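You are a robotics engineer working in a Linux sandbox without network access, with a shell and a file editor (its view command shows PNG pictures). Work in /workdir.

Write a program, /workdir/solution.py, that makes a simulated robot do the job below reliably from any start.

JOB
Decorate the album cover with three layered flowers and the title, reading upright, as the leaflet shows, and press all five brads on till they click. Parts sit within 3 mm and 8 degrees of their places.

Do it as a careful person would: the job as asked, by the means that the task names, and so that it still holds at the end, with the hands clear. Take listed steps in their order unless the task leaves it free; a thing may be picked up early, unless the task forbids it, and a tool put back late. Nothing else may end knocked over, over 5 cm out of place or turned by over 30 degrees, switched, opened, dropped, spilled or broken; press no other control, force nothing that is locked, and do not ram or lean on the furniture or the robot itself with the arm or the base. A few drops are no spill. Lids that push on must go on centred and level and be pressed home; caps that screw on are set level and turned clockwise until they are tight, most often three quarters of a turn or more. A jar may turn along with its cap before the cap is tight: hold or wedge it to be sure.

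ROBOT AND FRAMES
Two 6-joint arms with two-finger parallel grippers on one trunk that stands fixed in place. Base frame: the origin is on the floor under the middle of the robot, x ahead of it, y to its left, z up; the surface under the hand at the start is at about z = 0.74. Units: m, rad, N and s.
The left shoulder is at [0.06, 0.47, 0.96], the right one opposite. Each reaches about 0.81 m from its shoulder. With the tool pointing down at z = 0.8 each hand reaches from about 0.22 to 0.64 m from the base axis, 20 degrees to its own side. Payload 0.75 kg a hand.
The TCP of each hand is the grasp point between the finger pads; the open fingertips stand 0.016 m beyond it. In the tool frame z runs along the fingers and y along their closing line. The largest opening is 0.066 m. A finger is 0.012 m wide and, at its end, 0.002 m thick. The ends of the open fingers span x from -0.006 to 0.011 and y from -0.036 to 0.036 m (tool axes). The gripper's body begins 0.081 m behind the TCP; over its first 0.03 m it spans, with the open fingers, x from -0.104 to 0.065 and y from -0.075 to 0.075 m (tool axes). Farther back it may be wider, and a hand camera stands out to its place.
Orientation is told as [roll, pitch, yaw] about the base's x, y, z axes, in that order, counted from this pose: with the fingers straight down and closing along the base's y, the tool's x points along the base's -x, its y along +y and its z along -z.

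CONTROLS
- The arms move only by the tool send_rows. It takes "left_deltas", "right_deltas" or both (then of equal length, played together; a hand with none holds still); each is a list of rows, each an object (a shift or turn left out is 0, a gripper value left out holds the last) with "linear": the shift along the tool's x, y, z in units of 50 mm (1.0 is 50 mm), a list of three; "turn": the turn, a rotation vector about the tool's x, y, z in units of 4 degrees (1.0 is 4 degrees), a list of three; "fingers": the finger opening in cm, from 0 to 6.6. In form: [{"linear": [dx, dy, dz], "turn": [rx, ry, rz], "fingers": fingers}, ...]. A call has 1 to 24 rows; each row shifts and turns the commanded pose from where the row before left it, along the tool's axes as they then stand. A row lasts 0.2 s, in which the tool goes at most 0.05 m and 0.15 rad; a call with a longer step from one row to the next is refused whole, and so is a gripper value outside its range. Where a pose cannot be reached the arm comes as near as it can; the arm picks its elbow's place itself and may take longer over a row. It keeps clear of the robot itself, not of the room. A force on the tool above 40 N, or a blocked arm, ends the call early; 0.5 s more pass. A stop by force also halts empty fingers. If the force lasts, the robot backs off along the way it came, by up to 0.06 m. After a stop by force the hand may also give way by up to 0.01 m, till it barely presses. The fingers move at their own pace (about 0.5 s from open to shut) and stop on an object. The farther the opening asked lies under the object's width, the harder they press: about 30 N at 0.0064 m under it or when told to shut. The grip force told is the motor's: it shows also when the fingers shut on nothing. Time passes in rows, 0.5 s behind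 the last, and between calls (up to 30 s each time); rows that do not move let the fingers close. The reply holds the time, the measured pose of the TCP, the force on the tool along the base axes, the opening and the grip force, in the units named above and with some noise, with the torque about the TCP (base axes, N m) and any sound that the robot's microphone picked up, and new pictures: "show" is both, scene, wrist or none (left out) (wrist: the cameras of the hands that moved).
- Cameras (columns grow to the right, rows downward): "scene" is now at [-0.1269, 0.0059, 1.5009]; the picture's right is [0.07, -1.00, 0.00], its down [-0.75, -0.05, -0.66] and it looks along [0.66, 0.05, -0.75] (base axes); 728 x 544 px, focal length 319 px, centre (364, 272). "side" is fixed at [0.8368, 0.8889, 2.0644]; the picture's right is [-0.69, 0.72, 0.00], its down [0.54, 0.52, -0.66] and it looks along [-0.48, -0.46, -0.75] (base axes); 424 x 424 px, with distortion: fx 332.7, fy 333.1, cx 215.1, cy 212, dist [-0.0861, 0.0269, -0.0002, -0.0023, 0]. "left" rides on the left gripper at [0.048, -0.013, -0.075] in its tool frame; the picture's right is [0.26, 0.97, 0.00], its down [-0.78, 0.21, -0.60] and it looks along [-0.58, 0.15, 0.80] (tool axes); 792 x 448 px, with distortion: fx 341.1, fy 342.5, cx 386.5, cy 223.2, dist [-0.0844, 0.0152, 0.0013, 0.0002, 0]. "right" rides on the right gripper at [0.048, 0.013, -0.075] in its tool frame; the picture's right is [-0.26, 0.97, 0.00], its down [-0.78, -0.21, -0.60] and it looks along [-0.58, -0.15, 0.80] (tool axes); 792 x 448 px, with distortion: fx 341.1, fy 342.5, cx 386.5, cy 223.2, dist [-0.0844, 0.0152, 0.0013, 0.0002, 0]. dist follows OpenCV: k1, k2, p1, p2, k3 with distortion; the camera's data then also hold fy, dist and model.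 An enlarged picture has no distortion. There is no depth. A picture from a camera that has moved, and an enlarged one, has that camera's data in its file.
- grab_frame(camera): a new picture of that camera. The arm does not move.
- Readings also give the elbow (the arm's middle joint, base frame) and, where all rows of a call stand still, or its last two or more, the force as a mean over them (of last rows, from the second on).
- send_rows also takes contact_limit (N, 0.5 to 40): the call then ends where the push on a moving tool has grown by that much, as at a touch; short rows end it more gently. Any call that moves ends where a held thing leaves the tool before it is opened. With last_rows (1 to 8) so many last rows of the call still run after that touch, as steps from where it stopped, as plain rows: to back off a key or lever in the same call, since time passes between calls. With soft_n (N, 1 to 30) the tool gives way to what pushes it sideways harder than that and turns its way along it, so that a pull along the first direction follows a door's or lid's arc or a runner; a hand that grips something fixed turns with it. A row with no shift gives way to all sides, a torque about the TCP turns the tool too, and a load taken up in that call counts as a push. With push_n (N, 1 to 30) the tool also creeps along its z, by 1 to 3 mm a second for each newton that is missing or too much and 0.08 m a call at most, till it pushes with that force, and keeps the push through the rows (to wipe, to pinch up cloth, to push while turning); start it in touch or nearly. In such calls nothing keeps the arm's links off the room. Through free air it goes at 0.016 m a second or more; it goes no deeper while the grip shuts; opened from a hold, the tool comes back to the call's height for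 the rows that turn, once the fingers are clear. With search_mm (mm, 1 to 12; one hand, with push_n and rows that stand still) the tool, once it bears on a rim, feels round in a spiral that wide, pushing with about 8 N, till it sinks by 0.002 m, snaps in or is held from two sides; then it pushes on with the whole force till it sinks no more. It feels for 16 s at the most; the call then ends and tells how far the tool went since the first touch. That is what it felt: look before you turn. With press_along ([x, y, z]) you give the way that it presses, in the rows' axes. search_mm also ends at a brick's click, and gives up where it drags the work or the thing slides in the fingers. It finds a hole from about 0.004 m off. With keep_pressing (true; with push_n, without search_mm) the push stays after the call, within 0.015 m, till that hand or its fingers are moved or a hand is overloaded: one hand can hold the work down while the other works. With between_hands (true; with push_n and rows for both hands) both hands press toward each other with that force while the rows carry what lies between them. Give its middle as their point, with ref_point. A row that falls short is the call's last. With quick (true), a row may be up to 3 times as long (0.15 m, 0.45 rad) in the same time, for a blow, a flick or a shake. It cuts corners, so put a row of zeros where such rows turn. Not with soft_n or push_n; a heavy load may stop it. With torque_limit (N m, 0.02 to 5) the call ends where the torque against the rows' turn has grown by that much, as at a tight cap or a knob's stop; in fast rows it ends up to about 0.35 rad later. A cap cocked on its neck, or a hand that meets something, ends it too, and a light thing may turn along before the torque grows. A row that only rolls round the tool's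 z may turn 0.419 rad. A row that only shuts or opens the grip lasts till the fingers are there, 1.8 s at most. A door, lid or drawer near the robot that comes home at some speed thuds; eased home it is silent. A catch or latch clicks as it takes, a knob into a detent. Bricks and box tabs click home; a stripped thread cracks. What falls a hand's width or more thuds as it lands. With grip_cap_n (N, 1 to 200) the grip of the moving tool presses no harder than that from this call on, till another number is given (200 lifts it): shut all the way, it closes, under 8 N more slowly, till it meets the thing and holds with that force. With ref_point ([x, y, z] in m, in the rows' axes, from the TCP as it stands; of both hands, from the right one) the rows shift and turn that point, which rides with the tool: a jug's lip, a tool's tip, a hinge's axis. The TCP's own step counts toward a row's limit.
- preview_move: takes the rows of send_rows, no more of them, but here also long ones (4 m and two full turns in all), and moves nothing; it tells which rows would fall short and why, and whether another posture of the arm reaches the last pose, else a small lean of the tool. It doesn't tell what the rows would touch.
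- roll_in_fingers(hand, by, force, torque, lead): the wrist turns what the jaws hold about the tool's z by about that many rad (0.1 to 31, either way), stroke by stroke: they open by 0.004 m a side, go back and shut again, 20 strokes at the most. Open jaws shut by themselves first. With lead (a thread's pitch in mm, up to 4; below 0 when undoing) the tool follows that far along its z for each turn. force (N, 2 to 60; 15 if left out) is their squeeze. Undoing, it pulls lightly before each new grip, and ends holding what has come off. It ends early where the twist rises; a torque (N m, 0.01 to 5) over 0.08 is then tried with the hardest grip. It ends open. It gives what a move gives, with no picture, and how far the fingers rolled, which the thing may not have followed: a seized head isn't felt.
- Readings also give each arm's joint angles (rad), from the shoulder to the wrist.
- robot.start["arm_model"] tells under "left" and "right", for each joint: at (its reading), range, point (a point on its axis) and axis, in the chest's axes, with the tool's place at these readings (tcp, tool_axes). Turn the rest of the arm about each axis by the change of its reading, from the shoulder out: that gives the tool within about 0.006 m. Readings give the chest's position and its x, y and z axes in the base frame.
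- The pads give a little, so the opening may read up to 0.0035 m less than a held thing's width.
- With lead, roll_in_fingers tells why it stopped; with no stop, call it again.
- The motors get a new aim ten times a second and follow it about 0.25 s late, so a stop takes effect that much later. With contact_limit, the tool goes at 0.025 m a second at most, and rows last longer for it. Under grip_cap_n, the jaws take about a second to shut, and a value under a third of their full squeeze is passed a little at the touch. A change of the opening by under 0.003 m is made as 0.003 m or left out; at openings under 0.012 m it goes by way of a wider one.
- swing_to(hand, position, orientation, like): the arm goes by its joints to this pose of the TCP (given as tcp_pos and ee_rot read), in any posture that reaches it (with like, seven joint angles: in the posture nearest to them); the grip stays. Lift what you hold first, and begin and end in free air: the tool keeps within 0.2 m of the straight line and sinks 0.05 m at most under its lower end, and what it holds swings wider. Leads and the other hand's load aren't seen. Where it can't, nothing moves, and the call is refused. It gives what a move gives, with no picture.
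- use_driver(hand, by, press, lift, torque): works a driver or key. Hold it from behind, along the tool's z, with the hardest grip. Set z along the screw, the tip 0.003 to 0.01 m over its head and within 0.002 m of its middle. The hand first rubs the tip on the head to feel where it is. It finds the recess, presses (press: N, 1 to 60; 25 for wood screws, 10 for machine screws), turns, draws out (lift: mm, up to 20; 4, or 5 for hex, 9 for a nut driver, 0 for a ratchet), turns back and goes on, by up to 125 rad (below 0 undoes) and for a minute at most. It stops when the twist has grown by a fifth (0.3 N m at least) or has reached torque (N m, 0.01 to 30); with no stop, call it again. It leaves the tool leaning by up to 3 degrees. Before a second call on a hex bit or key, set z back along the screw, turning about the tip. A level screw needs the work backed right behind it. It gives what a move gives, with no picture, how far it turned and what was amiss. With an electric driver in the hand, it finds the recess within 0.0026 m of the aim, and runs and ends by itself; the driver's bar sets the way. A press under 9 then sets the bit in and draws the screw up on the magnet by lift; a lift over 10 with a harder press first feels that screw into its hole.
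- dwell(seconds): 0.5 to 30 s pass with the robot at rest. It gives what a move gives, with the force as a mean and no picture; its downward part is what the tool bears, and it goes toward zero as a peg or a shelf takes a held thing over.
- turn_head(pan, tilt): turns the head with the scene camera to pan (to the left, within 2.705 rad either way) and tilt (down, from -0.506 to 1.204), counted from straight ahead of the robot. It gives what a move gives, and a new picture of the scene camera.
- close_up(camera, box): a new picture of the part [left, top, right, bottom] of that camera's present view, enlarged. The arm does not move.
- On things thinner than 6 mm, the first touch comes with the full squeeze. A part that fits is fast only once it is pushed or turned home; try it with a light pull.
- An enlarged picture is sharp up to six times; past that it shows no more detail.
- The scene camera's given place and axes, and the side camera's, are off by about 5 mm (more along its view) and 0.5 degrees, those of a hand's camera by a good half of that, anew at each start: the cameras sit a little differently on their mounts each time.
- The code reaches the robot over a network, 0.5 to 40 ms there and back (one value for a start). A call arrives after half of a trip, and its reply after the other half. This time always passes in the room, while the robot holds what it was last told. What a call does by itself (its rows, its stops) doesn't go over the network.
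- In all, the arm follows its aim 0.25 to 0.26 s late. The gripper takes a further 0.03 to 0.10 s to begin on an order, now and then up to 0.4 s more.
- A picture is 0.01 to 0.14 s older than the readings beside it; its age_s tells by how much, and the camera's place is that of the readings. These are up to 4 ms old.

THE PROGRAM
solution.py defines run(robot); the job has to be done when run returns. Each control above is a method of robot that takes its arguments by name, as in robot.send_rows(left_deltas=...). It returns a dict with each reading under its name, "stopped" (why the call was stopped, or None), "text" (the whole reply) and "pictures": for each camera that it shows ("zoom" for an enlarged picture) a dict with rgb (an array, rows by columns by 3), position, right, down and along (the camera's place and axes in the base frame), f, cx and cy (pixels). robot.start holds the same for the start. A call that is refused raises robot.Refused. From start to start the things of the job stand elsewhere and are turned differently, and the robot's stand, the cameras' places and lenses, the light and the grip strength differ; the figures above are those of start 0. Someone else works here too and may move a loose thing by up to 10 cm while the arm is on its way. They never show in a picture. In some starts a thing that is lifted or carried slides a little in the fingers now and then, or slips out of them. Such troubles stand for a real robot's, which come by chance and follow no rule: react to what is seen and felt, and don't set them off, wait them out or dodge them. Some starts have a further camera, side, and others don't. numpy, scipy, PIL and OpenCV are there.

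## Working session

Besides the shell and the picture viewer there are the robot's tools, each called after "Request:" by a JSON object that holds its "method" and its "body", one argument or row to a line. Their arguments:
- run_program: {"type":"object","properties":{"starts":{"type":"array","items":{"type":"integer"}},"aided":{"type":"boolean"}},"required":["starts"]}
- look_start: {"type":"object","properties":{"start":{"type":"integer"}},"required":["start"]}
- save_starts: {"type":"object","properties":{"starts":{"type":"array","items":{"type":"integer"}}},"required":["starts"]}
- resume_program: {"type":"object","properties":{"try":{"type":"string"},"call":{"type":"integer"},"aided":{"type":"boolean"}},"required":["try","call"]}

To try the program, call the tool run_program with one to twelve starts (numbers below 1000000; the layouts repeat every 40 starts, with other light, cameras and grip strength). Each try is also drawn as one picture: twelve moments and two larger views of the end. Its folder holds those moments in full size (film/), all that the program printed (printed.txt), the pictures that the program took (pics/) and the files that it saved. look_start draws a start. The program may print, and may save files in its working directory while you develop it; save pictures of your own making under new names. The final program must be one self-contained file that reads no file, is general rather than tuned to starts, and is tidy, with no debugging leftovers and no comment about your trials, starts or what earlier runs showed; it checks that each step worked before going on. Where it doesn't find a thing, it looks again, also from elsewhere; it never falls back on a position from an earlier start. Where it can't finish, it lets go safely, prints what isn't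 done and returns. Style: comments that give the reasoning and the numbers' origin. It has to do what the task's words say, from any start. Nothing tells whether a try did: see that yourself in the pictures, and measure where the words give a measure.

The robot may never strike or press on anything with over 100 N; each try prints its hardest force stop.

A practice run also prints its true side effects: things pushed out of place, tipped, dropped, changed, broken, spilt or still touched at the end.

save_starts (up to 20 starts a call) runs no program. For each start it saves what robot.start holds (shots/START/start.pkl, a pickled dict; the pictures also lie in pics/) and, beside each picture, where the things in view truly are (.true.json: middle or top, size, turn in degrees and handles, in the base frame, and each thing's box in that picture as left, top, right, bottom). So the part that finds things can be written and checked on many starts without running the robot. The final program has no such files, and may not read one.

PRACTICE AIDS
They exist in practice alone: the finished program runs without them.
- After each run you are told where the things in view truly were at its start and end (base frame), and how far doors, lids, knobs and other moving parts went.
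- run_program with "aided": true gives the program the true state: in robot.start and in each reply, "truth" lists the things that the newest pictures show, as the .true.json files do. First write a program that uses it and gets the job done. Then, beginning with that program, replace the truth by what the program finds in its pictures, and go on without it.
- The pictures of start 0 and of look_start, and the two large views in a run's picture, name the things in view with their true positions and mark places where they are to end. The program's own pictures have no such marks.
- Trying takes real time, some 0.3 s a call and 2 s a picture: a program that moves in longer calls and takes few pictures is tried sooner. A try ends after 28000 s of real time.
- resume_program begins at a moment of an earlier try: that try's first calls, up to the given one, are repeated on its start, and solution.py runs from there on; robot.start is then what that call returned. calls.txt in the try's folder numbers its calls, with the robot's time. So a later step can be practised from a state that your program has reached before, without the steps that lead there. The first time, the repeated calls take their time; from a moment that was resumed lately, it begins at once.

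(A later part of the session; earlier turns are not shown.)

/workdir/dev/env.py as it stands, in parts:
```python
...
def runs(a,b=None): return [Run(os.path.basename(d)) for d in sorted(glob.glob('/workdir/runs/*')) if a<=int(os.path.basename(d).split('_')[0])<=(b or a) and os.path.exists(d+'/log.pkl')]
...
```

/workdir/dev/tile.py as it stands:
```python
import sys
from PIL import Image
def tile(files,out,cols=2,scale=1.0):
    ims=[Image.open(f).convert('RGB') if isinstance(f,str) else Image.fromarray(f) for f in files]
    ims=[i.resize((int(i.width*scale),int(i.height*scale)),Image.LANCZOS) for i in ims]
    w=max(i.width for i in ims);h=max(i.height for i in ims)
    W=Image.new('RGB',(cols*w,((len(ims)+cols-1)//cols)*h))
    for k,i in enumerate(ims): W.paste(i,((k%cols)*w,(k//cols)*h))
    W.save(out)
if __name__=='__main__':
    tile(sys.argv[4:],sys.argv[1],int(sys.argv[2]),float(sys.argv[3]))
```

```bash
cd /workdir; python dev/build.py rec.py; wc -l solution.py; cat dev/chk.py; cat src/e_plan.py
```

```text
1820 solution.py
from env import *
for r in runs(int(sys.argv[1]),int(sys.argv[-1])):
    B=true_board(r.start); T={}
    for i in range(len(r.meta)-6,len(r.meta)):
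        for t in r.truth(i) or []:
            if 'centre' in t: T[(t['name'],tuple(t['centre']))]=t
    good=0; bad=[]; worst=0
    for (n,c),t in T.items():
        p=np.array(c)*1000-B
        if 'rosette' in n:
            k=['large','medium','small'].index(n.split()[0]); d=min(norm(p-(*f[0],5.2+4.7*k)) for f in FLOWERS); a=abs(wrapped(t['yaw']+90 if 'yaw' in t else t['turn']+90,360/(8-k))); worst=max(worst,a)
        elif 'title' in n: d=norm(p-(-10,-45,5)); a=abs(wrapped(t['yaw']+90 if 'yaw' in t else t['turn']+90,360))
        elif 'brad' in n:
            e=min([p-(*f[0],22) for f in FLOWERS]+[p-(*f,12) for f in TITLE_POSTS],key=norm); d=max(norm(e),3*abs(e[2])); a=0
        else: continue
        if d<2.5 and a<7 and t.get('tilt',0)<6: good+=1
        else: bad.append((n,p,a,t.get('tilt')))
    print(r.start,'OK' if good==15 and not bad else 'FAIL',good,bad[:3],'worst yaw',round(worst),'calls',r.log[-1]['call'],'sunk',len(r['sunk']),[(d['call'],d['text'][:50]) for d in r['trouble']][:5])


# ---------------------------------------------------------------------------------------------
# Choosing the hand and the grip
# ---------------------------------------------------------------------------------------------

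HOVER = 48.0                            # the toe's height on the way: 20 over a finished flower
# The ways to hold the hand, each with its tilts. Stretched, it takes a part behind the middle, for
# more reach. Reversed, it has the camera below and the fingers' straighter edge toward the robot,
# so that it gets down close behind an edge.
PLAIN, STRETCHED, REVERSED = range(3)
TILTS, HOLDS = np.array([(tilt, PLAIN) for tilt in (*range(0, 40, 3), *range(40, 53, 2), -48)]
                        + [(tilt, STRETCHED) for tilt in range(44, 53, 2)]
                        + [(tilt, REVERSED) for tilt in range(-39, -11, 3)]).T
# A brad taken at the first of these tilts and set down at the second has made a quarter turn.
OVERTURNING = list(TILTS).index(40), list(TILTS).index(-48)

PRESSING_GAP = 5.0                      # fingertips so far apart keep a brad's head level
DECK_EDGE, DECK_TOP = 180.0, 835.0      # the plate that bears the arms, in the base frame

Block = namedtuple("Block", "pose half_x half_y rounding top")
Move = namedtuple("Move", "cost arm take put station")         # without a station, nothing is gripped


def fixtures(board):
    """What stands in the hand's way at all times, as upright blocks."""
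    blocks = [Block(shift(0, 0, 0), 2000, 2000, 0, -BOARD_THICKNESS),
              Block(shift(0, 0, 0), *BOARD_HALF, 0, 0),
              Block(shift(*COVER_MIDDLE, 0), COVER_HALF, COVER_HALF, 0, COVER_TOP),
              Block(inv(board), DECK_EDGE, 700, 0, DECK_TOP - board[Z, 3])]
    blocks += [Block(shift(*TITLE_REST, 0) @ shift(0, y, 0), 22, 3, 0, TITLE_REST_TOP) for y in (-28, 28)]
    for stand in STANDS:
        blocks += [Block(shift(*stand, 0), 0, 0, 6, STAND_TOP), Block(shift(*stand, 0), 0, 0, 2, PIN_TOP)]
    for quarter in range(4):            # each corner of the cover lies in a bracket
        corner = shift(*COVER_MIDDLE, 0) @ turn(Z, quarter * np.pi / 2) @ shift(COVER_HALF, COVER_HALF, 0)
        blocks += [Block(corner @ shift(4, -11, 0), 4, 19, 0, 8), Block(corner @ shift(-11, 4, 0), 19, 4, 0, 8)]
    return blocks


def clearance(points, blocks):
    """How far the points along the last but one axis stay from all blocks; below 0 inside."""
    least = np.full(points.shape[:-2], 99.0)
    coordinates = np.ascontiguousarray(np.moveaxis(points, -1, 0))
    for block in blocks:
        x, y = (abs(np.tensordot(axis[:3], coordinates, 1) + axis[3]) - half
                for axis, half in zip(inv(block.pose), (block.half_x, block.half_y)))
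        level = np.where((x > 0) & (y > 0), np.sqrt(x * x + y * y), np.maximum(x, y)) - block.rounding
        least = np.minimum(least, np.maximum(level, coordinates[Z] - block.top).min(-1))
    return least


def hand_points(opening):
    """Points on the fingers, and on the gripper's rail, camera and bracket, in the toe's frame."""
    fingers = Fingers(opening)
    sections = [fingers.section(side, back) for side in (-1, 1) for back in (0, 4, 8, 12, 17, 23, 30, 38)]
    walls = [np.linspace(a, b, 4)[:3] for corners in sections for a, b in zip(corners, np.roll(corners, 1, 0))]
    body = [*itertools.product((-25, 25), (-75, 75), (-97, -127)),
            *itertools.product((-102, 67), range(-24, 25, 12), (-97, -112, -127))]
    return np.vstack(walls), np.array(body, float)


def shortfall(value, least, ample):
    """A cost that grows from 0 at `ample` to 1 at `least`, and forbids what is less."""
    return np.where(value < least, np.inf, np.maximum((ample - value) / (ample - least), 0) ** 2)


def strain(q):
    """The cost of a posture: near a joint's end, a straight elbow or a straight wrist, the hand
    cannot be steered finely."""
    room = np.minimum(q - Arm.LOWEST, Arm.HIGHEST - q)
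    return (8 * shortfall(room[..., 1], 0, 0.3) + 12 * shortfall(room[..., 1], 0, 0.04)
            + 4 * shortfall(room[..., 2], 0.05, 0.5)
            + 4 * shortfall(np.minimum(q[..., 4], room[..., 4]), 0.2, 0.6)
            + 4 * shortfall(room[..., 5], 0.06, 0.25) + 0.3 * q[..., 3] ** 2)


def crowding(toes, opening, pose, blocks):
    """The cost of the hand's nearness to other things, for these ways to get at a part."""
    fingers, body = (points @ np.swapaxes(toes[:, :3, :3], 1, 2) + toes[:, None, :3, 3]
                     for points in hand_points(opening))
    gaps = [(clearance(pose[None, :3, 3], [block]), block) for block in blocks]
    lowest = toes[:, Z, 3].min(initial=np.inf)
    by_fingers = clearance(fingers, [block for gap, block in gaps if gap < 75 and block.top > lowest - 0.5])
    by_body = clearance(body, [block for gap, block in gaps if gap < 180])
    # The leaflet stands behind the board and behind any stray brad, leaning back by 1 in 3.
    leaflet = max(BOARD_HALF[X] + 25, pose[X, 3] + 40) + (body[..., Z] + BOARD_THICKNESS) / 3
    return (20 * shortfall(by_fingers, -3, 6) + 24 * shortfall(by_fingers, -3, 1)
            + 6 * shortfall(by_body, 2, 15) + 6 * shortfall((leaflet - body[..., X]).min(-1), -5, 15))


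def efforts(toes, opening, pose, arms, blocks):
    """For each arm, the cost of coming down to these toe poses, which run through all TILTS."""
    hovering = shift(0, 0, HOVER - pose[Z, 3]) @ toes
    costs = np.array([np.maximum(strain(arm.joints_for(toes)), strain(arm.joints_for(hovering))) for arm in arms])
    reached = np.isfinite(costs).any(0)
    costs[:, reached] += crowding(toes[reached], opening, pose, blocks)
    return costs + ((abs(TILTS) - 28) / 20) ** 2 + np.choose(HOLDS, (0, 1.5, 2))


class Station:
    """A pose in which a part may rest, with the cost of each grip and tilt of the hand there."""

    def __init__(self, shape, pose, arms, blocks, final=False, raised=False):
        self.pose, self.final = pose, final
        self.overturned = overturned(pose)
        self.round = shape.period == 0 and self.overturned != 1
        x, y, z = pose[:3, 3]
        square = pose if shape.period else shift(x, y, z) @ turn(Z, yaw_of(pose))
        headings = np.arange(0, 360, 90) if self.overturned == 1 else shape.grips
        # Only where it is raised, as on a stand or on the rests, can the fingers reach below a part.
        raised |= z - ground(pose) > TITLE_REST_TOP and norm((x, y) - np.r_[STANDS, [TITLE_REST]], axis=1).min() < 15
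        shallow = min(shape.grip_depth, half_height(shape, pose) - 1.2)
        depth = np.where(raised & (HOLDS == PLAIN), shape.grip_depth, shallow)
        leans = attitude(0, TILTS)      # the part's middle is to lie 3 mm inside the fingers' low edge
        leans[:, X, 3], leans[:, Z, 3] = (depth * leans[:, Z, X] - 3) / leans[:, X, X], -depth
        leans[HOLDS == STRETCHED, X, 3] = -shape.radius / 3.8       # farther back it squirts out
        leans[HOLDS == REVERSED] = shift(-1.5, 0, -1.3) @ attitude(0, TILTS[HOLDS == REVERSED]) @ shift(-10, 0, 0)
        self.toes = square @ turn(Z, np.radians(headings[:, None])) @ leans
        self.joints = {arm: arm.joints_for(self.toes) for arm in arms}
        costs = efforts(self.toes, shape.width + 7, pose, arms, blocks)
        if isinstance(shape, Rosette):
            # Of three grips the middle one has it flat against the pads; the others may turn into that.
            flat = np.arange(len(headings)) // 3 * 3 + 1
            costs = np.maximum(costs, costs[:, flat] if final else 0) + 1.5 * (headings != headings[flat])[:, None]
        self.costs = dict(zip(arms, costs))
        self.least_cost = costs.min()


def best_move(start, end, arms, from_here=False):
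    """The cheapest way to carry a part between two stations in one grip; its cost may be infinite."""
    moves = []
    for arm in arms:
        take = start.costs[arm] + from_here * 0.3 * np.sqrt(norm(start.joints[arm] - arm.q, axis=-1))
        if start.overturned == end.overturned:
            tilts = (np.flatnonzero((TILTS >= 0) | (HOLDS == REVERSED) & (not end.final)),) * 2
            allowed = start.round | np.eye(len(start.toes), len(end.toes), dtype=bool)
        else:                           # the end that points away from the hand goes down
            tilts = [OVERTURNING[0]], [OVERTURNING[1]]
            allowed = np.outer(*[station.round | (np.arange(len(station.toes)) == 0) for station in (start, end)])
            allowed &= start.overturned == end.overturned + 1 and not end.final
        roll = abs(start.joints[arm][:, None, tilts[0], 5] - end.joints[arm][None, :, tilts[1], 5])
        cost = 3 + take[:, None, tilts[0]] + end.costs[arm][None, :, tilts[1]] + 0.2 * roll
        cost[~allowed] = np.inf
        if end.final and apart(start.pose, end.pose) < 3:
            cost[roll > 2] = np.inf     # down at a post the hand cannot spin to its range's other end
        i, j, k = np.unravel_index(cost.argmin(), cost.shape)
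        moves.append(Move(cost[i, j, k], arm, start.toes[i, tilts[0][k]], end.toes[j, tilts[1][k]], end))
    return min(moves, key=lambda move: move.cost)


def free_spots(shape, arms, blocks, margin=25):
    """Free, flat spots to set a part down: one that suits each hand, and one that suits them all."""
    spots = lattice((0, 0, 0), BOARD_HALF - 45, 10).reshape(-1, 3)
    spots[:, Z] = [ground(shift(*spot)) for spot in spots]
    room = np.minimum(clearance(spots[:, None], [block for block in blocks if block.top > COVER_TOP]),
                      abs(abs(spots[:, :2] - COVER_MIDDLE).max(1) - COVER_HALF) + 15)
    spots = spots[room >= min(shape.radius + margin, room.max())]
    distances = np.array([norm((apply(arm.board, spots) - arm.chain.shoulder)[:, :2], axis=1) for arm in arms])
    awkward = abs(distances - 450)
    return spots[np.unique([*awkward.argmin(1), awkward.max(0).argmin()])]


def relay_stations(part, arms, blocks):
    """The ways in which the part may rest on its way."""
    stations = []
    spots = np.vstack([free_spots(part.shape, arms, blocks, margin) for margin in (25, 12)])
    for spot in np.unique(spots, axis=0):
        poses = [shift(*spot) @ shift(0, 0, part.shape.height / 2) @ turn(Z, yaw)
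                 for yaw in (np.arange(12) * np.pi / 6 if part.shape.period else [0])]
        if overturned(part.pose):
            poses.append(poses[0] @ turn(Y, np.pi))
            poses += [shift(*spot) @ shift(0, 0, part.shape.radius) @ turn(Z, yaw) @ turn(Y, -np.pi / 2)
                      for yaw in np.arange(12) * np.pi / 6]
        stations += [Station(part.shape, pose, arms, blocks) for pose in poses]
    return stations


def last_station(part, arms, blocks):
    """The part in its place or, where no hand gets so low with ease, just threaded on its post.
    Where that isn't enough, a rosette may go on turned by whole petals, which looks the same."""
    petals = part.shape.petals if isinstance(part.shape, Rosette) and not part.on_post() else 1
    place = part.goal(part.pose) if part.on_post() else part.place
    options = []
    for turns, raised in itertools.product(range(petals), (False, True)):
        pose = at_height(place, max(place[Z, 3], raised * (part.tip - 2.5))) @ turn(Z, turns * part.shape.period)
        station = Station(part.shape, pose, arms, blocks, True, raised)
        options.append((station.least_cost + 8 * raised + 6 * (turns > 0), station))
        if options[0][0] < 6:
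            break
    return min(options, key=lambda option: option[0])[1]


def best_touch(part, arms, blocks):
    """The easiest way to rest the fingertips on top of a part."""
    toes = shift(*part.pose[:3, 3] + (0, 0, part.shape.height / 2)) @ attitude(np.arange(0, 360, 5)[:, None], TILTS)
    costs = efforts(toes, PRESSING_GAP, part.pose, arms, blocks) + np.where(TILTS < 0, np.inf, 0)
    costs += [0.3 * np.sqrt(norm(arm.joints_for(toes) - arm.q, axis=-1)) for arm in arms]
    best = np.unravel_index(costs.argmin(), costs.shape)
    return Move(costs[best], arms[best[0]], toes[best[1:]], toes[best[1:]], None)


def next_move(part, arms, blocks):
    """The first move of the cheapest way to the part's place. Mostly it is the only one; a part
    that is hard to get at is relayed, and a brad that lies overturned is stood up."""
    start, end = Station(part.shape, part.pose, arms, blocks), last_station(part, arms, blocks)
    best, remaining = best_move(start, end, arms, True), {}
    if best.cost > start.least_cost + end.least_cost + 8 and not part.on_post():
        remaining = {station: best_move(station, end, arms).cost for station in relay_stations(part, arms, blocks)}
    while remaining and min(remaining.values()) + 3 < best.cost:          # Dijkstra, from the goal back
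        station = min(remaining, key=remaining.get)
        cost = remaining.pop(station)
        move = best_move(start, station, arms, True)
        best = min(best, move._replace(cost=move.cost + cost), key=lambda move: move.cost)
        for other in remaining:
            remaining[other] = min(remaining[other], best_move(other, station, arms).cost + cost)
    return best
```

Request:
{"method": "run_program", "body": {
  "starts": [276,296,274,256,214,222],
  "aided": true
}}

```text
start 276: the program ran to its end; ended at 904 s after 581 calls; force stops 0; side effects: none; picture: runs/029_start276/film.png
truly, at the start (base frame, m): large paper rosette middle [0.495, 0.245, 0.772], turned -90.0 degrees; large paper rosette middle [0.315, 0.245, 0.772], turned -90.0 degrees; large paper rosette middle [0.405, 0.245, 0.772], turned -90.0 degrees; medium paper rosette middle [0.315, 0.155, 0.772], turned -90.0 degrees; medium paper rosette middle [0.405, 0.155, 0.772], turned -90.0 degrees; medium paper rosette middle [0.495, 0.155, 0.772], turned -90.0 degrees; small paper rosette middle [0.405, -0.27, 0.772], turned -90.0 degrees; small paper rosette middle [0.495, -0.27, 0.772], turned -90.0 degrees; small paper rosette middle [0.315, -0.27, 0.772], turned -90.0 degrees; title plate middle [0.3, -0.02, 0.77], turned -90.0 degrees; copper brad middle [0.412, -0.165, 0.763], turned -73.0 degrees; copper brad middle [0.426, -0.228, 0.763], turned 38.0 degrees; copper brad middle [0.266, -0.317, 0.763], turned 177.0 degrees; copper brad middle [0.543, -0.272, 0.763], turned 20.0 degrees; copper brad middle [0.294, -0.24, 0.763], turned 116.0 degrees; cover project board middle [0.415, -0.02, 0.757], turned -90.0 degrees
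truly, at the end (base frame, m): large paper rosette middle [0.399, 0.037, 0.763], turned -89.0 degrees; large paper rosette middle [0.505, 0.025, 0.763], turned -89.0 degrees; large paper rosette middle [0.51, -0.076, 0.763], turned -90.0 degrees; medium paper rosette middle [0.4, 0.037, 0.768], turned -90.0 degrees; medium paper rosette middle [0.505, 0.025, 0.768], turned -85.0 degrees; medium paper rosette middle [0.51, -0.076, 0.768], turned -91.0 degrees; small paper rosette middle [0.4, 0.037, 0.772], turned -92.0 degrees; small paper rosette middle [0.504, 0.024, 0.772], turned -91.0 degrees; small paper rosette middle [0.51, -0.076, 0.772], turned -89.0 degrees; title plate middle [0.404, -0.066, 0.763], turned -90.0 degrees; copper brad middle [0.509, -0.076, 0.78], turned -73.0 degrees; copper brad middle [0.399, 0.037, 0.78], turned 23.0 degrees; copper brad middle [0.404, -0.103, 0.77], turned 171.0 degrees; copper brad middle [0.504, 0.024, 0.78], turned -5.0 degrees; copper brad middle [0.404, -0.029, 0.77], turned 81.0 degrees; cloth middle [0.624, 0.483, 0.746], its own corners [[0.486, 0.585, 0.743], [0.485, 0.378, 0.745], [0.775, 0.403, 0.741], [0.762, 0.541, 0.741]], 59% lying open
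Looking again: the fingers have missed the medium pink rosette.
real 2205 cpu 243 {'swing_to': [18, 84], 'turn_head+pic': [1, 5], 'close_up+pic': [18, 22], 'send_rows': [415, 1316], 'send_rows+pic': [129, 422]}

start 296: the program ran to its end; ended at 819 s after 560 calls; force stops 0; side effects: none; picture: runs/029_start296/film.png
truly, at the start (base frame, m): large paper rosette middle [0.495, 0.195, 0.772], turned -90.0 degrees; large paper rosette middle [0.315, 0.195, 0.772], turned -90.0 degrees; large paper rosette middle [0.405, 0.195, 0.772], turned -90.0 degrees; medium paper rosette middle [0.315, 0.105, 0.772], turned -90.0 degrees; medium paper rosette middle [0.405, 0.105, 0.772], turned -90.0 degrees; medium paper rosette middle [0.495, 0.105, 0.772], turned -90.0 degrees; small paper rosette middle [0.405, -0.32, 0.772], turned -90.0 degrees; small paper rosette middle [0.495, -0.32, 0.772], turned -90.0 degrees; small paper rosette middle [0.315, -0.32, 0.772], turned -90.0 degrees; title plate middle [0.3, -0.07, 0.77], turned -90.0 degrees; copper brad middle [0.408, -0.293, 0.763], turned -173.0 degrees; copper brad middle [0.53, -0.2, 0.763], turned -117.0 degrees; copper brad middle [0.46, -0.274, 0.763], turned 92.0 degrees; copper brad middle [0.288, -0.385, 0.763], turned 0.0 degrees; copper brad middle [0.354, -0.284, 0.763], turned 179.0 degrees; cover project board middle [0.415, -0.07, 0.757], turned -90.0 degrees
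truly, at the end (base frame, m): large paper rosette middle [0.4, -0.013, 0.763], turned -90.0 degrees; large paper rosette middle [0.505, -0.026, 0.763], turned -90.0 degrees; large paper rosette middle [0.51, -0.126, 0.763], turned -91.0 degrees; medium paper rosette middle [0.4, -0.013, 0.768], turned -90.0 degrees; medium paper rosette middle [0.504, -0.026, 0.768], turned -88.0 degrees; medium paper rosette middle [0.51, -0.125, 0.768], turned -91.0 degrees; small paper rosette middle [0.399, -0.013, 0.772], turned -92.0 degrees; small paper rosette middle [0.504, -0.026, 0.772], turned -91.0 degrees; small paper rosette middle [0.509, -0.126, 0.772], turned -92.0 degrees; title plate middle [0.404, -0.116, 0.763], turned -90.0 degrees; copper brad middle [0.509, -0.126, 0.78], turned 86.0 degrees; copper brad middle [0.404, -0.153, 0.77], turned 5.0 degrees; copper brad middle [0.404, -0.079, 0.77], turned -148.0 degrees; cloth middle [0.624, 0.433, 0.746], its own corners [[0.486, 0.535, 0.743], [0.485, 0.328, 0.745], [0.775, 0.353, 0.741], [0.762, 0.491, 0.741]], 59% lying open; cover project board middle [0.415, -0.07, 0.757], turned -90.0 degrees; fern album cover middle [0.454, -0.071, 0.769], turned -90.0 degrees
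real 1909 cpu 168 {'swing_to': [15, 58], 'turn_head+pic': [1, 4], 'close_up+pic': [12, 13], 'send_rows': [404, 1192], 'send_rows+pic': [128, 381]}

start 274: the program ran to its end; ended at 807 s after 559 calls; force stops 0; side effects: none; picture: runs/029_start274/film.png
truly, at the start (base frame, m): large paper rosette middle [0.545, 0.245, 0.772], turned -90.0 degrees; large paper rosette middle [0.365, 0.245, 0.772], turned -90.0 degrees; large paper rosette middle [0.455, 0.245, 0.772], turned -90.0 degrees; medium paper rosette middle [0.365, 0.155, 0.772], turned -90.0 degrees; medium paper rosette middle [0.455, 0.155, 0.772], turned -90.0 degrees; medium paper rosette middle [0.545, 0.155, 0.772], turned -90.0 degrees; small paper rosette middle [0.455, -0.27, 0.772], turned -90.0 degrees; small paper rosette middle [0.545, -0.27, 0.772], turned -90.0 degrees; small paper rosette middle [0.365, -0.27, 0.772], turned -90.0 degrees; title plate middle [0.35, -0.02, 0.77], turned -90.0 degrees; copper brad middle [0.485, -0.15, 0.763], turned -17.0 degrees; copper brad middle [0.543, -0.247, 0.763], turned -29.0 degrees; copper brad middle [0.615, -0.299, 0.763], turned 170.0 degrees; copper brad middle [0.611, -0.172, 0.763], turned -40.0 degrees; copper brad middle [0.398, -0.23, 0.763], turned -58.0 degrees; cover project board middle [0.465, -0.02, 0.757], turned -90.0 degrees
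truly, at the end (base frame, m): large paper rosette middle [0.45, 0.037, 0.763], turned -89.0 degrees; large paper rosette middle [0.554, 0.024, 0.763], turned -90.0 degrees; large paper rosette middle [0.559, -0.076, 0.763], turned -91.0 degrees; medium paper rosette middle [0.45, 0.037, 0.768], turned -89.0 degrees; medium paper rosette middle [0.554, 0.024, 0.768], turned -90.0 degrees; medium paper rosette middle [0.56, -0.075, 0.768], turned -91.0 degrees; small paper rosette middle [0.45, 0.037, 0.772], turned -84.0 degrees; small paper rosette middle [0.554, 0.025, 0.772], turned -90.0 degrees; small paper rosette middle [0.559, -0.076, 0.772], turned -88.0 degrees; title plate middle [0.454, -0.066, 0.763], turned -90.0 degrees; copper brad middle [0.45, 0.037, 0.78], turned 20.0 degrees; copper brad middle [0.455, -0.029, 0.77], turned 13.0 degrees; copper brad middle [0.555, 0.024, 0.78], turned 151.0 degrees; copper brad middle [0.56, -0.076, 0.78], turned -30.0 degrees; copper brad middle [0.455, -0.103, 0.77], turned -42.0 degrees; cloth middle [0.674, 0.483, 0.746], its own corners [[0.536, 0.585, 0.743], [0.535, 0.378, 0.745], [0.825, 0.403, 0.741], [0.812, 0.541, 0.741]], 59% lying open
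real 1973 cpu 164 {'swing_to': [18, 69], 'turn_head+pic': [1, 5], 'close_up+pic': [12, 16], 'send_rows': [403, 1221], 'send_rows+pic': [125, 385]}

start 256: the program ran to its end; ended at 844 s after 578 calls; force stops 0; side effects: none; picture: runs/029_start256/film.png
truly, at the start (base frame, m): large paper rosette middle [0.495, 0.195, 0.772], turned -90.0 degrees; large paper rosette middle [0.315, 0.195, 0.772], turned -90.0 degrees; large paper rosette middle [0.405, 0.195, 0.772], turned -90.0 degrees; medium paper rosette middle [0.315, 0.105, 0.772], turned -90.0 degrees; medium paper rosette middle [0.405, 0.105, 0.772], turned -90.0 degrees; medium paper rosette middle [0.495, 0.105, 0.772], turned -90.0 degrees; small paper rosette middle [0.405, -0.32, 0.772], turned -90.0 degrees; small paper rosette middle [0.495, -0.32, 0.772], turned -90.0 degrees; small paper rosette middle [0.315, -0.32, 0.772], turned -90.0 degrees; title plate middle [0.3, -0.07, 0.77], turned -90.0 degrees; copper brad middle [0.408, -0.293, 0.763], turned -173.0 degrees; copper brad middle [0.53, -0.2, 0.763], turned -117.0 degrees; copper brad middle [0.46, -0.274, 0.763], turned 92.0 degrees; copper brad middle [0.288, -0.385, 0.763], turned 0.0 degrees; copper brad middle [0.354, -0.284, 0.763], turned 179.0 degrees; cover project board middle [0.415, -0.07, 0.757], turned -90.0 degrees
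truly, at the end (base frame, m): large paper rosette middle [0.4, -0.013, 0.763], turned -90.0 degrees; large paper rosette middle [0.505, -0.026, 0.763], turned -90.0 degrees; large paper rosette middle [0.51, -0.125, 0.763], turned -90.0 degrees; medium paper rosette middle [0.4, -0.012, 0.768], turned -90.0 degrees; medium paper rosette middle [0.505, -0.026, 0.768], turned -91.0 degrees; medium paper rosette middle [0.509, -0.126, 0.768], turned -90.0 degrees; small paper rosette middle [0.4, -0.013, 0.772], turned -90.0 degrees; small paper rosette middle [0.504, -0.025, 0.772], turned -91.0 degrees; small paper rosette middle [0.51, -0.125, 0.772], turned -90.0 degrees; title plate middle [0.404, -0.114, 0.763], turned -90.0 degrees; copper brad middle [0.4, -0.012, 0.78], turned -79.0 degrees; copper brad middle [0.51, -0.125, 0.78], turned 92.0 degrees; copper brad middle [0.405, -0.152, 0.77], turned 10.0 degrees; copper brad middle [0.405, -0.078, 0.77], turned -152.0 degrees; cloth middle [0.624, 0.433, 0.746], its own corners [[0.486, 0.535, 0.743], [0.485, 0.328, 0.745], [0.775, 0.353, 0.741], [0.762, 0.491, 0.741]], 59% lying open; cover project board middle [0.415, -0.07, 0.757], turned -90.0 degrees
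real 1976 cpu 168 {'swing_to': [15, 62], 'turn_head+pic': [1, 6], 'close_up+pic': [12, 17], 'send_rows': [421, 1234], 'send_rows+pic': [129, 394]}

start 214: the program ran to its end; ended at 779 s after 531 calls; force stops 0; side effects: none; picture: runs/029_start214/film.png
truly, at the start (base frame, m): large paper rosette middle [0.495, 0.145, 0.772], turned -90.0 degrees; large paper rosette middle [0.315, 0.145, 0.772], turned -90.0 degrees; large paper rosette middle [0.405, 0.145, 0.772], turned -90.0 degrees; medium paper rosette middle [0.315, 0.055, 0.772], turned -90.0 degrees; medium paper rosette middle [0.405, 0.055, 0.772], turned -90.0 degrees; medium paper rosette middle [0.495, 0.055, 0.772], turned -90.0 degrees; small paper rosette middle [0.405, -0.37, 0.772], turned -90.0 degrees; small paper rosette middle [0.495, -0.37, 0.772], turned -90.0 degrees; small paper rosette middle [0.315, -0.37, 0.772], turned -90.0 degrees; title plate middle [0.3, -0.12, 0.77], turned -90.0 degrees; copper brad middle [0.416, -0.251, 0.763], turned 83.0 degrees; copper brad middle [0.316, -0.333, 0.763], turned 94.0 degrees; copper brad middle [0.578, -0.329, 0.763], turned -90.0 degrees; copper brad middle [0.497, -0.327, 0.763], turned 72.0 degrees; copper brad middle [0.506, -0.25, 0.763], turned -80.0 degrees; cover project board middle [0.415, -0.12, 0.757], turned -90.0 degrees
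truly, at the end (base frame, m): large paper rosette middle [0.4, -0.063, 0.763], turned -90.0 degrees; large paper rosette middle [0.504, -0.076, 0.763], turned -90.0 degrees; large paper rosette middle [0.51, -0.176, 0.763], turned -91.0 degrees; medium paper rosette middle [0.399, -0.063, 0.768], turned -91.0 degrees; medium paper rosette middle [0.505, -0.076, 0.768], turned -89.0 degrees; medium paper rosette middle [0.509, -0.175, 0.768], turned -90.0 degrees; small paper rosette middle [0.399, -0.063, 0.772], turned -91.0 degrees; small paper rosette middle [0.504, -0.076, 0.772], turned -91.0 degrees; small paper rosette middle [0.509, -0.176, 0.772], turned -90.0 degrees; title plate middle [0.404, -0.165, 0.763], turned -90.0 degrees; copper brad middle [0.404, -0.129, 0.77], turned 104.0 degrees; copper brad middle [0.405, -0.203, 0.77], turned 116.0 degrees; copper brad middle [0.504, -0.076, 0.78], turned -53.0 degrees; copper brad middle [0.509, -0.176, 0.78], turned -66.0 degrees; cloth middle [0.624, 0.383, 0.746], its own corners [[0.486, 0.485, 0.743], [0.485, 0.278, 0.745], [0.775, 0.303, 0.741], [0.762, 0.441, 0.741]], 59% lying open; cover project board middle [0.415, -0.12, 0.757], turned -90.0 degrees
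Looking again: the right arm did not get through (stopped in row 1 (right hand): the held thing left the tool; the commanded pose is now the measured one).
real 1820 cpu 172 {'swing_to': [16, 53], 'turn_head+pic': [1, 3], 'close_up+pic': [12, 14], 'send_rows': [378, 1117], 'send_rows+pic': [124, 368]}

start 222: the program ran to its end; ended at 1155 s after 736 calls; force stops 0; side effects: none; picture: runs/029_start222/film.png
truly, at the start (base frame, m): large paper rosette middle [0.645, 0.295, 0.772], turned -90.0 degrees; large paper rosette middle [0.465, 0.295, 0.772], turned -90.0 degrees; large paper rosette middle [0.555, 0.295, 0.772], turned -90.0 degrees; medium paper rosette middle [0.465, 0.205, 0.772], turned -90.0 degrees; medium paper rosette middle [0.555, 0.205, 0.772], turned -90.0 degrees; medium paper rosette middle [0.645, 0.205, 0.772], turned -90.0 degrees; small paper rosette middle [0.555, -0.22, 0.772], turned -90.0 degrees; small paper rosette middle [0.645, -0.22, 0.772], turned -90.0 degrees; small paper rosette middle [0.465, -0.22, 0.772], turned -90.0 degrees; title plate middle [0.45, 0.03, 0.77], turned -90.0 degrees; copper brad middle [0.483, -0.116, 0.763], turned 124.0 degrees; copper brad middle [0.681, -0.127, 0.763], turned 71.0 degrees; copper brad middle [0.551, -0.196, 0.763], turned -83.0 degrees; copper brad middle [0.412, -0.206, 0.763], turned 66.0 degrees; copper brad middle [0.438, -0.045, 0.763], turned -45.0 degrees; cover project board middle [0.565, 0.03, 0.757], turned -90.0 degrees
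truly, at the end (base frame, m): large paper rosette middle [0.549, 0.088, 0.763], turned -90.0 degrees; large paper rosette middle [0.655, 0.074, 0.763], turned -91.0 degrees; large paper rosette middle [0.66, -0.025, 0.763], turned 45.0 degrees; medium paper rosette middle [0.549, 0.087, 0.768], turned -91.0 degrees; medium paper rosette middle [0.654, 0.075, 0.768], turned -88.0 degrees; medium paper rosette middle [0.659, -0.025, 0.768], turned 117.0 degrees; small paper rosette middle [0.549, 0.087, 0.772], turned -89.0 degrees; small paper rosette middle [0.654, 0.074, 0.772], turned -88.0 degrees; small paper rosette middle [0.66, -0.025, 0.772], turned -32.0 degrees; title plate middle [0.554, -0.016, 0.763], turned -90.0 degrees; copper brad middle [0.549, 0.088, 0.78], turned 146.0 degrees; copper brad middle [0.554, -0.052, 0.77], turned 62.0 degrees; copper brad middle [0.554, 0.022, 0.77], turned -12.0 degrees; copper brad middle [0.659, -0.025, 0.78], turned -4.0 degrees; copper brad middle [0.654, 0.075, 0.78], turned -49.0 degrees
Looking again: the small yellow rosette does not go onto its post.
Looking again: the small yellow rosette does not go onto its post.
Looking again: the small yellow rosette does not go onto its post.
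real 2757 cpu 217 {'swing_to': [26, 109], 'turn_head+pic': [1, 6], 'close_up+pic': [12, 15], 'send_rows': [542, 1822], 'send_rows+pic': [155, 485]}
```

```bash
cd /workdir/dev; python chk.py 29; cp -r ../src src_029; cat > sw.py <<'E'
from env import *
for r in runs(int(sys.argv[1]),int(sys.argv[-1])):
    prev=None; out=[]
    for e in r.log:
        if e['tag']=='call':
            if e['name']=='swing_to':
                h=e['kw']['hand']; a=np.array(prev[h+'_tcp_pos'])*1000; b=np.array(e['reply'][h+'_tcp_pos'])*1000
                if norm(a-b)<60: out.append((e['call'],h[0],(b-a).round(1).tolist(),round(e['reply']['time_s']-prev['time_s'],1),round(b[2])))
            if 'left_tcp_pos' in e['reply']: prev=e['reply']
        elif e['tag']=='start': prev=e['reply']
    print(r.start,out)
E
python sw.py 29
```

```text
214 OK 15 [] worst yaw 1 calls 531 sunk 14 [(199, 'the right arm did not get through (stopped in row ')]
222 OK 15 [] worst yaw 2 calls 736 sunk 15 [(317, 'the small yellow rosette does not go onto its post'), (342, 'the small yellow rosette does not go onto its post'), (369, 'the small yellow rosette does not go onto its post')]
256 OK 15 [] worst yaw 1 calls 578 sunk 15 []
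274 OK 15 [] worst yaw 6 calls 559 sunk 15 []
276 OK 15 [] worst yaw 5 calls 581 sunk 15 [(189, 'the fingers have missed the medium pink rosette')]
296 OK 15 [] worst yaw 2 calls 560 sunk 15 []
214 [(199, 'r', [-5.9, -5.0, -2.3], 0.8, 798), (263, 'r', [-0.2, -0.3, 1.0], 0.7, 822), (330, 'r', [0.0, -0.5, -0.8], 2.3, 816), (431, 'r', [0.3, 0.8, 3.5], 2.1, 823), (507, 'r', [-0.7, -0.4, -0.3], 2.8, 818)]
222 [(64, 'l', [0.4, -0.3, 1.0], 0.7, 816), (346, 'r', [0.1, -0.2, 1.2], 0.7, 816), (405, 'r', [-0.2, 0.2, 2.3], 6.8, 818)]
256 [(284, 'r', [1.0, 0.6, 3.7], 1.2, 830), (363, 'r', [1.0, 2.2, 5.8], 14.7, 823), (449, 'r', [1.5, 1.0, 3.5], 2.3, 831), (520, 'r', [0.0, 0.4, 2.1], 1.3, 818)]
274 [(74, 'l', [-0.2, 0.1, 0.5], 0.7, 822), (298, 'r', [2.0, 0.4, 1.6], 0.7, 819), (486, 'r', [-0.1, 0.2, 0.9], 1.9, 826)]
276 [(335, 'r', [0.4, 0.4, 2.5], 1.3, 818), (447, 'r', [0.8, 0.9, 2.2], 1.7, 817), (539, 'r', [0.5, 0.2, 1.3], 2.7, 818)]
296 [(274, 'r', [0.4, 0.5, 2.1], 1.1, 829), (340, 'r', [1.2, 1.2, 3.0], 6.3, 822), (417, 'r', [0.5, 0.2, 1.3], 2.0, 829), (499, 'r', [0.5, 0.4, 1.3], 1.3, 818)]
```

```bash
cd /workdir/dev; ./tlf ../runs/029_start214 190 215 | cut -c1-260
```

```text
190 gripped pic 44 pose[-83.7 232.8 3.4 60.8] quality 0.90 before[ -85.8 230.8 1.5 -138. ] toe[ -85.1 231.6 2.4 -138. ] take[ -85.2 230.4 1.2 -138.4] width 36.80 TRUE[-84. 233. 2.] 60.0 t1
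194 held pic 45 pose[ 96.7 -55.7 49.7 -0.1] quality 0.84 change [-0.1 0.1 -0.5 -0.1] width 36.80 off[ 1.5 -0.7 39.2] TRUE[ 96. -56. 49.] -1.0 t1
196 held pic 46 pose[ 94.3 -54.5 32.7 0.1] quality 0.85 change [ 0. -0. 0.1 0. ] width 36.80 off[-0.9 0.6 22.2] TRUE[ 94. -55. 32.] -1.0 t1
199 trouble text the right arm did not get through (stopped in row 1 (right hand): the held thing left the tool; the commanded pose is now the measured one)
208 found pic 47 pose[ 94.8 -54.9 10.5 -0. ] quality 0.71 TRUE[ 94. -55. 10.] 0.0 t0
208 MOVE medium brown rosette 3.5 right [-100. 174.2 9.5] (90, 27) [-14.9 55.4 9.2] (90, 27)
210 found pic 48 pose[-100.1 175. 14.5 0. ] quality 0.81 TRUE[-100. 175. 14.] 0.0 t0
214 gripped pic 49 pose[-100.6 175.2 14.5 -1. ] quality 0.82 before[-100.7 173.7 9.4 -90.2] toe[-100.5 173.1 7.7 -90.3] take[-100.1 174.2 9.5 -90. ] width 37.10 TRUE[-101. 175. 14.] 0.0 t0
```

```bash
cd /workdir/dev; ./tlf ../runs/029_start222 296 400 | cut -c1-230 | grep -v "^ *[0-9]* look" | head -120
```

```text
301 found pic 69 pose[89.9 44.9 15.5 -0. ] quality 0.86 TRUE[89. 45. 14.] 0.0 t0
301 MOVE small yellow rosette 26.2 right [ -99.9 -250.2 10. ] (-24, 48) [ 92.9 -57. 14.2] (42, 48)
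305 found pic 70 pose[-100. -249.9 14.5 -1.2] quality 0.86 TRUE[-100. -250. 14.] 0.0 t0
309 gripped pic 71 pose[-100.1 -250. 14.6 -0.2] quality 0.85 before[ -99.4 -249.6 9.7 160.6] toe[ -99.6 -250.2 9.7 160.6] take[ -99.5 -250.1 10. 160.8] width 26.10 TRUE[-100. -250. 14.] 0.0 t1
315 held pic 72 pose[ 95.8 -55.1 53.4 59.2] quality 0.84 change [ 0.1 0. -0.4 -1. ] width 26.10 off[ 0.7 -0.1 37.9] TRUE[ 95. -55. 54.] 60.0 t1
317 held pic 73 pose[ 94.7 -55.9 31.7 61. ] quality 0.89 change [-0. 0. 0.1 1.1] width 26.10 off[-0.4 -1. 16.2] TRUE[ 94. -56. 32.] 61.0 t1
317 trouble text the small yellow rosette does not go onto its post
330 found pic 74 pose[ -89.8 -302.6 2.5 69.2] quality 0.94 TRUE[ -90. -303. 2.] 70.0 t0
330 MOVE small yellow rosette 28.9 right [ -91.7 -305. 1.2] (51, 48) [ 92.9 -57. 14.2] (42, 48)
332 found pic 75 pose[ -89.8 -302.7 2.5 69.1] quality 0.86 TRUE[ -90. -303. 2.] 70.0 t0
336 gripped pic 76 pose[ -88.9 -303.4 2.8 69.6] quality 0.84 before[ -92. -305.2 1.3 -129. ] toe[ -90.8 -306. 1.6 -129.1] take[ -91.7 -305. 1.2 -128.9] width 26.10 TRUE[ -89. -303. 3.] 70.0 t0
340 held pic 77 pose[ 95.2 -55.5 48. 63.7] quality 0.81 change [ 0.4 0. -1. 3.5] width 26.10 off[ 0. -0.5 32.5] TRUE[ 95. -55. 49.] 60.0 t0
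342 held pic 78 pose[ 93.3 -55.3 29.1 65.4] quality 0.89 change [-0.1 0. 0.1 1.5] width 26.10 off[-1.9 -0.4 13.6] TRUE[ 93. -55. 30.] 61.0 t4
342 trouble text the small yellow rosette does not go onto its post
356 found pic 79 pose[ -90.4 -299.4 2.5 69.2] quality 0.93 TRUE[ -90. -299. 2.] 70.0 t0
356 MOVE small yellow rosette 29.4 right [ -92.3 -301.8 1.2] (51, 48) [ 92.9 -57. 14.2] (42, 48)
358 found pic 80 pose[ -90.4 -299.4 2.5 68.1] quality 0.85 TRUE[ -90. -299. 2.] 70.0 t0
363 gripped pic 81 pose[ -90.6 -299.2 2.5 68.4] quality 0.87 before[ -91.4 -301.7 1.3 -130. ] toe[ -92.1 -301.3 1.3 -129.8] take[ -92.3 -301.8 1.2 -129.9] width 26.10 TRUE[ -90. -299. 2.] 69.0 t0
367 held pic 82 pose[ 94.4 -55.6 47.8 63. ] quality 0.84 change [ 0.1 0. -0.3 2.7] width 26.00 off[-0.8 -0.6 32.3] TRUE[ 94. -55. 48.] 61.0 t0
369 held pic 83 pose[ 94.4 -54.5 32. 61.5] quality 0.90 change [ 0. 0. -0.1 0.8] width 26.00 off[-0.8 0.5 16.5] TRUE[ 94. -54. 32.] 59.0 t1
369 trouble text the small yellow rosette does not go onto its post
382 found pic 84 pose[ -89.9 -298.5 2.5 69. ] quality 0.95 TRUE[ -90. -298. 2.] 70.0 t0
382 MOVE small yellow rosette 30.0 right [ -91.8 -300.8 1.2] (51, 48) [ 92.9 -57. 14.2] (42, 48)
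384 found pic 85 pose[ -89.8 -298.5 2.5 68.9] quality 0.87 TRUE[ -90. -298. 2.] 70.0 t0
388 gripped pic 86 pose[ -89.1 -298. 2.9 68.5] quality 0.91 before[ -90.9 -301.1 1.5 -129.7] toe[ -91.1 -300.5 1.9 -129.5] take[ -91.7 -300.9 1.2 -129.1] width 26.10 TRUE[ -89. -298. 3.] 67.0 t1
392 held pic 87 pose[ 94.7 -55.3 47. 60.6] quality 0.85 change [ 0. 0. -0.1 0.7] width 26.00 off[-0.5 -0.4 31.5] TRUE[ 94. -55. 47.] 59.0 t0
394 held pic 88 pose[ 95.9 -53.9 32.9 60.8] quality 0.89 change [ 0. 0. -0. 0.7] width 26.00 off[ 0.7 1.1 17.4] TRUE[ 95. -54. 33.] 58.0 t0
397 sunk above[ 95.9 -54.2 29.4 59.7] pose[ 94.2 -55.3 19.9 59.7] tip 24.50 off[-0.9 -0.3 4.4]
398 held pic 89 pose[ 94.3 -55. 19.6 58.8] quality 0.79 change [ 0.1 -0. -0.1 -0.8] width 26.00 off[-0.8 -0. 4.1] TRUE[ 94. -55. 20.] 57.0 t1
```

```bash
cd /workdir; sed -n 1,215p src/d_parts.py
```

```text
# ---------------------------------------------------------------------------------------------
# Finding things by their outlines
# ---------------------------------------------------------------------------------------------

# Red, green and blue as multiples of the board's grey, which takes out light and colour cast.
COLOURS = {"white": (1.73, 1.68, 1.69), "yellow": (1.74, 1.40, 0.15), "red": (1.31, 0.37, 0.34),
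           "pink": (1.73, 1.18, 1.37), "orange": (1.71, 0.87, 0.26), "brown": (1.21, 0.80, 0.49),
           "teal": (0.37, 0.83, 0.86), "cream": (1.76, 1.64, 1.46), "copper": (0.56, 0.31, 0.13),
           "black": (0.25, 0.25, 0.25)}


def colour_gap(view, colours, name, darkest=0.3):
    """How far these colours are from the named one, in the shade or light that suits best."""
    shades = np.geomspace(0.15, 3.2, 30) if name == "copper" else np.geomspace(darkest, 1.25, 20)
    light = (shades[:, None] * view.grey * COLOURS[name]) ** 2
    # What one channel has too much of spills into the others.
    light += 0.15 * np.maximum(light.max(1, keepdims=True) - view.ceiling ** 2, 0)
    tones = np.sqrt(np.minimum(np.sqrt(light), view.ceiling) + 20, dtype=np.float32)
    seen = np.sqrt(colours + 20)
    squares = ((seen ** 2).sum(-1, keepdims=True) - 2 * seen @ tones.T) / (tones ** 2).sum(1) + 1
    return np.sqrt(np.maximum(squares.min(-1), 0))


def loop(points, slack=1.0):
    """A closed curve as rows of point, direction and slack (how inexact the edge is, 1 at best)."""
    return np.c_[points, np.roll(points, -1, 0) - np.roll(points, 1, 0), np.full(len(points), slack)]


def strokes(ends, spacing):
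    """Straight edges, in the same form."""
    rows = []
    for start, end in ends:
        count = 1 + int(norm(end - start) / spacing)
        rows += [np.r_[start + (end - start) * (k + 0.5) / count, end - start, 1] for k in range(count)]
    return np.array(rows)


def silhouette(view, pose, corners, spacing):
    """The outline of a convex body as this camera sees it."""
    hull = corners[cv2.convexHull(np.float32(view.project(apply(pose, corners))), returnPoints=False)[:, 0]]
    return strokes(zip(hull, np.roll(hull, -1, 0)), spacing)


class Shape:
    """What the pictures and the hand need to know about a thing.

    For the pictures: its `outline`, its `inner` edges, where its colour shows (`skin`), the
    `attitudes` to search for and the `period` of the yaw at which it looks the same (0: round).
    For the hand: its `width` between the fingers, the headings at which they may take it (`grips`),
    how far under its middle they may reach (`grip_depth`) and how hard they `squeeze`.
    """

    height, period, inner, attitudes = 0.0, 0, np.zeros((0, 7)), [np.eye(4)]

    def forms(self):
        return [self]


class Rosette(Shape):
    """A paper flower with a hub; at yaw 0 a petal points to the right, as in the leaflet."""

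    height, squeeze = 5.0, 10           # paper: a light grip
    grips = np.arange(6, 360, 12)
    inner = np.r_[loop(ring(6.18, 2.5, 20)), loop(ring(2.53, 2.5, 20))]     # hub and hole

    def __init__(self, radius, petals, waves, grip_depth):
        """`waves` is the rim's distance from the middle, as a cosine series over one petal."""
        self.radius, self.petals, self.grip_depth = radius, petals, grip_depth
        self.period = 2 * np.pi / petals
        self.width = 1.9 * radius
        self.footprint = (0, 0, radius)
        self.skin = np.r_[ring(0.6 * radius, 1, 12), ring(0.8 * radius, 1, 12)]
        rim = ring(1, 0, 12 * petals)
        phase = petals * np.arctan2(rim[:, X], -rim[:, Y])
        rim *= sum(wave * np.cos(k * phase) for k, wave in enumerate(waves))[:, None]
        self.rim = loop(rim, 2.0)       # no two petals are quite alike

    def outline(self, view, pose):
        return self.rim


class Title(Shape):
    """The title plate; at yaw 0 it reads upright."""

    height, width, radius, period = 4.0, 32.0, 50.0, np.pi
    grip_depth, squeeze = 2.5, 6        # it is soft
    grips = np.array([90, 270])
    attitudes = turn(Z, np.radians(np.arange(-90, 90, 5)))
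    footprint = (16, 47, 0)
    skin = np.array(list(itertools.product((-12, 12), range(-42, 43, 12), [2])))

    def __init__(self, squash=1.0):
        self.corners = np.array(list(itertools.product((-15.9, 15.9), (-46.9, 46.9), (-2, 2)))) * (squash, 1, 1)
        self.inner = np.vstack([loop(ring(2.75, 2, 20) * (squash, 1, 1) + (0, y, 0)) for y in (-37, 37)])

    def forms(self):
        """A grip makes it narrower, and it takes a while to spring back."""
        return [Title(squash) for squash in (1, 0.975, 0.95, 0.925)]

    def outline(self, view, pose):
        return silhouette(view, pose, self.corners, 3)

    @staticmethod
    def uprightness(view, pose):
        """Above 0 if the word reads upright in this pose: only tall letters stand out of its line."""
        points = lattice((0, 0, 2), (11, 24), 0.3)
        light = view.colours(apply(pose, points))[..., 1]
        ink = light < 0.75 * cv2.dilate(light, np.ones((9, 9), np.uint8))
        heights = points[ink & view.shows(apply(pose, points))][:, X]
        if len(heights) < 300:
            return 0.0
        return (((heights - heights.mean()) / heights.std()) ** 3).mean()


class Brad(Shape):
    """A copper cap, chamfered on top, with the hole for the post in its flat underside."""

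    height, width, radius, period = 10.0, 14.0, 7.0, 0
    grip_depth, squeeze = 2.8, 25
    grips = np.arange(0, 360, 5)
    attitudes = [np.eye(4), turn(Y, np.pi), *turn(Z, np.arange(12) * np.pi / 6) @ turn(Y, -np.pi / 2)]
    footprint = (0, 0, 7)
    skin = np.r_[ring(4, 4, 8), ring(5.5, 1, 12)]

    def __init__(self, radius=6.9):
        self.corners = np.r_[ring(radius, -4.8), ring(radius, 1.5), ring(radius - 1.5, 4.8)]

    def forms(self):
        """Its blurred edge makes it look smaller on a light ground and larger on a dark one."""
        return [Brad(6.75), Brad(7.05)]

    def outline(self, view, pose):
        return silhouette(view, pose, self.corners, 1)

    @staticmethod
    def shows_hole(view, pose):
        """Whether its upper end is darkest within the hole's circle; the head is so toward its rim."""
        shades = [view.colours(pose[:3, 3] + ring(radius, 5)).mean(1) + 10 for radius in (1.2, 1.7, 2.2, 3.2)]
        return np.percentile(np.min(shades[:3], 0), 5) < 0.96 * np.percentile(shades[3], 5)


class Disc(Shape):
    """A flat circle: the foot of a post."""

    def __init__(self, radius):
        self.radius = radius
        self.skin = ring(0.75 * radius, 0, 12)

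    def outline(self, view, pose):
        return loop(ring(self.radius, 0, 40))


class Fingers(Shape):
    """The two fingers at an opening, in the toe's frame, as measured in hand pictures."""

    def __init__(self, opening):
        self.opening = opening
        self.radius = opening / 2 + 20
        self.skin = np.array([self.section(side, back).mean(0) for side in (-1, 1) for back in (6, 12, 18)])

    def section(self, side, back):
        """A finger's corners so far behind its end: inner lower, inner upper, outer upper, outer lower."""
        inner, outer = self.opening / 2 - 0.15 + 0.104 * back, self.opening / 2 + 1.4 + 0.45 * back
        lower, upper = -0.375 * back, 10 + 0.2 * back
        return np.array([(lower, inner, back), (upper, inner, back),
                         (upper, outer, back), (lower, outer, back)]) * (1, side, -1)

    def outline(self, view, pose):
        ends = []
        for side in (-1, 1):
            end, behind = self.section(side, 0), self.section(side, 16)
            ends += [(end[0], end[1]), (end[0], behind[0]), (end[2], behind[2])]
        return strokes(ends, 0.7)

    def hide(self, view, toe):
        """Mark the pixels that the fingers cover, and a little more for their blurred edges."""
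        for side in (-1, 1):
            corners = apply(toe, np.r_[self.section(side, 0), self.section(side, 70)])
            hull = cv2.convexHull(np.int32(view.project(corners).round()))
            cv2.fillConvexPoly(view.free, hull, 0)
            cv2.polylines(view.free, [hull], True, 0, 5)


def distinct(finds):
    """Of finds (pose, merit, ...) that lie together only the best, and the best of all first."""
    kept = []
    for find in sorted(finds, key=lambda find: -find[1])[:300]:
        if all(apart(find[0], other[0]) > 8 for other in kept):
            kept.append(find)
    return kept


def search(view, shape, colour, trials, reach, count=3):
    """Likely poses: each trial pose is slid level, up to `reach`, over edges and colour that suit."""
    spacing = 0.6 if shape.radius < 10 or reach < 20 else 1.0
    border = int(shape.radius / spacing) + 12
    camera, found, layers = view.pose[:3, 3], [], {}
    for trial in trials:
        middle = trial[:3, 3]
        if tuple(middle) not in layers:
            points = lattice(middle, reach + border * spacing, spacing)
            colours, shown = cv2.GaussianBlur(view.colours(points), (0, 0), 0.6), view.shows(points)
            dx, dy = np.gradient(np.log(colours + 15), axis=(0, 1))
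            # An edge's direction as a doubled angle, so that light-dark and dark-light count
            # alike; its strength levels off, so that no single hard edge decides.
            gain = shown / ((dx * dx + dy * dy).sum(-1) + 0.005)
            edges = [cv2.GaussianBlur(np.float32(layer.sum(-1) * gain), (0, 0), 1)
                     for layer in (dx * dx - dy * dy, 2 * dx * dy)]
            # White is told from the grey board by its brightness, except in the hand's shadow.
            darkest = 0.72 if colour in ("white", "cream") and not view.near else 0.3
            likeness = np.exp(-(colour_gap(view, colours, colour, darkest) / 0.08) ** 2)
            layers[tuple(middle)] = points, *edges, np.float32(np.where(shown, likeness, 0.5))
        points, straight, slanted, likeness = layers[tuple(middle)]
```

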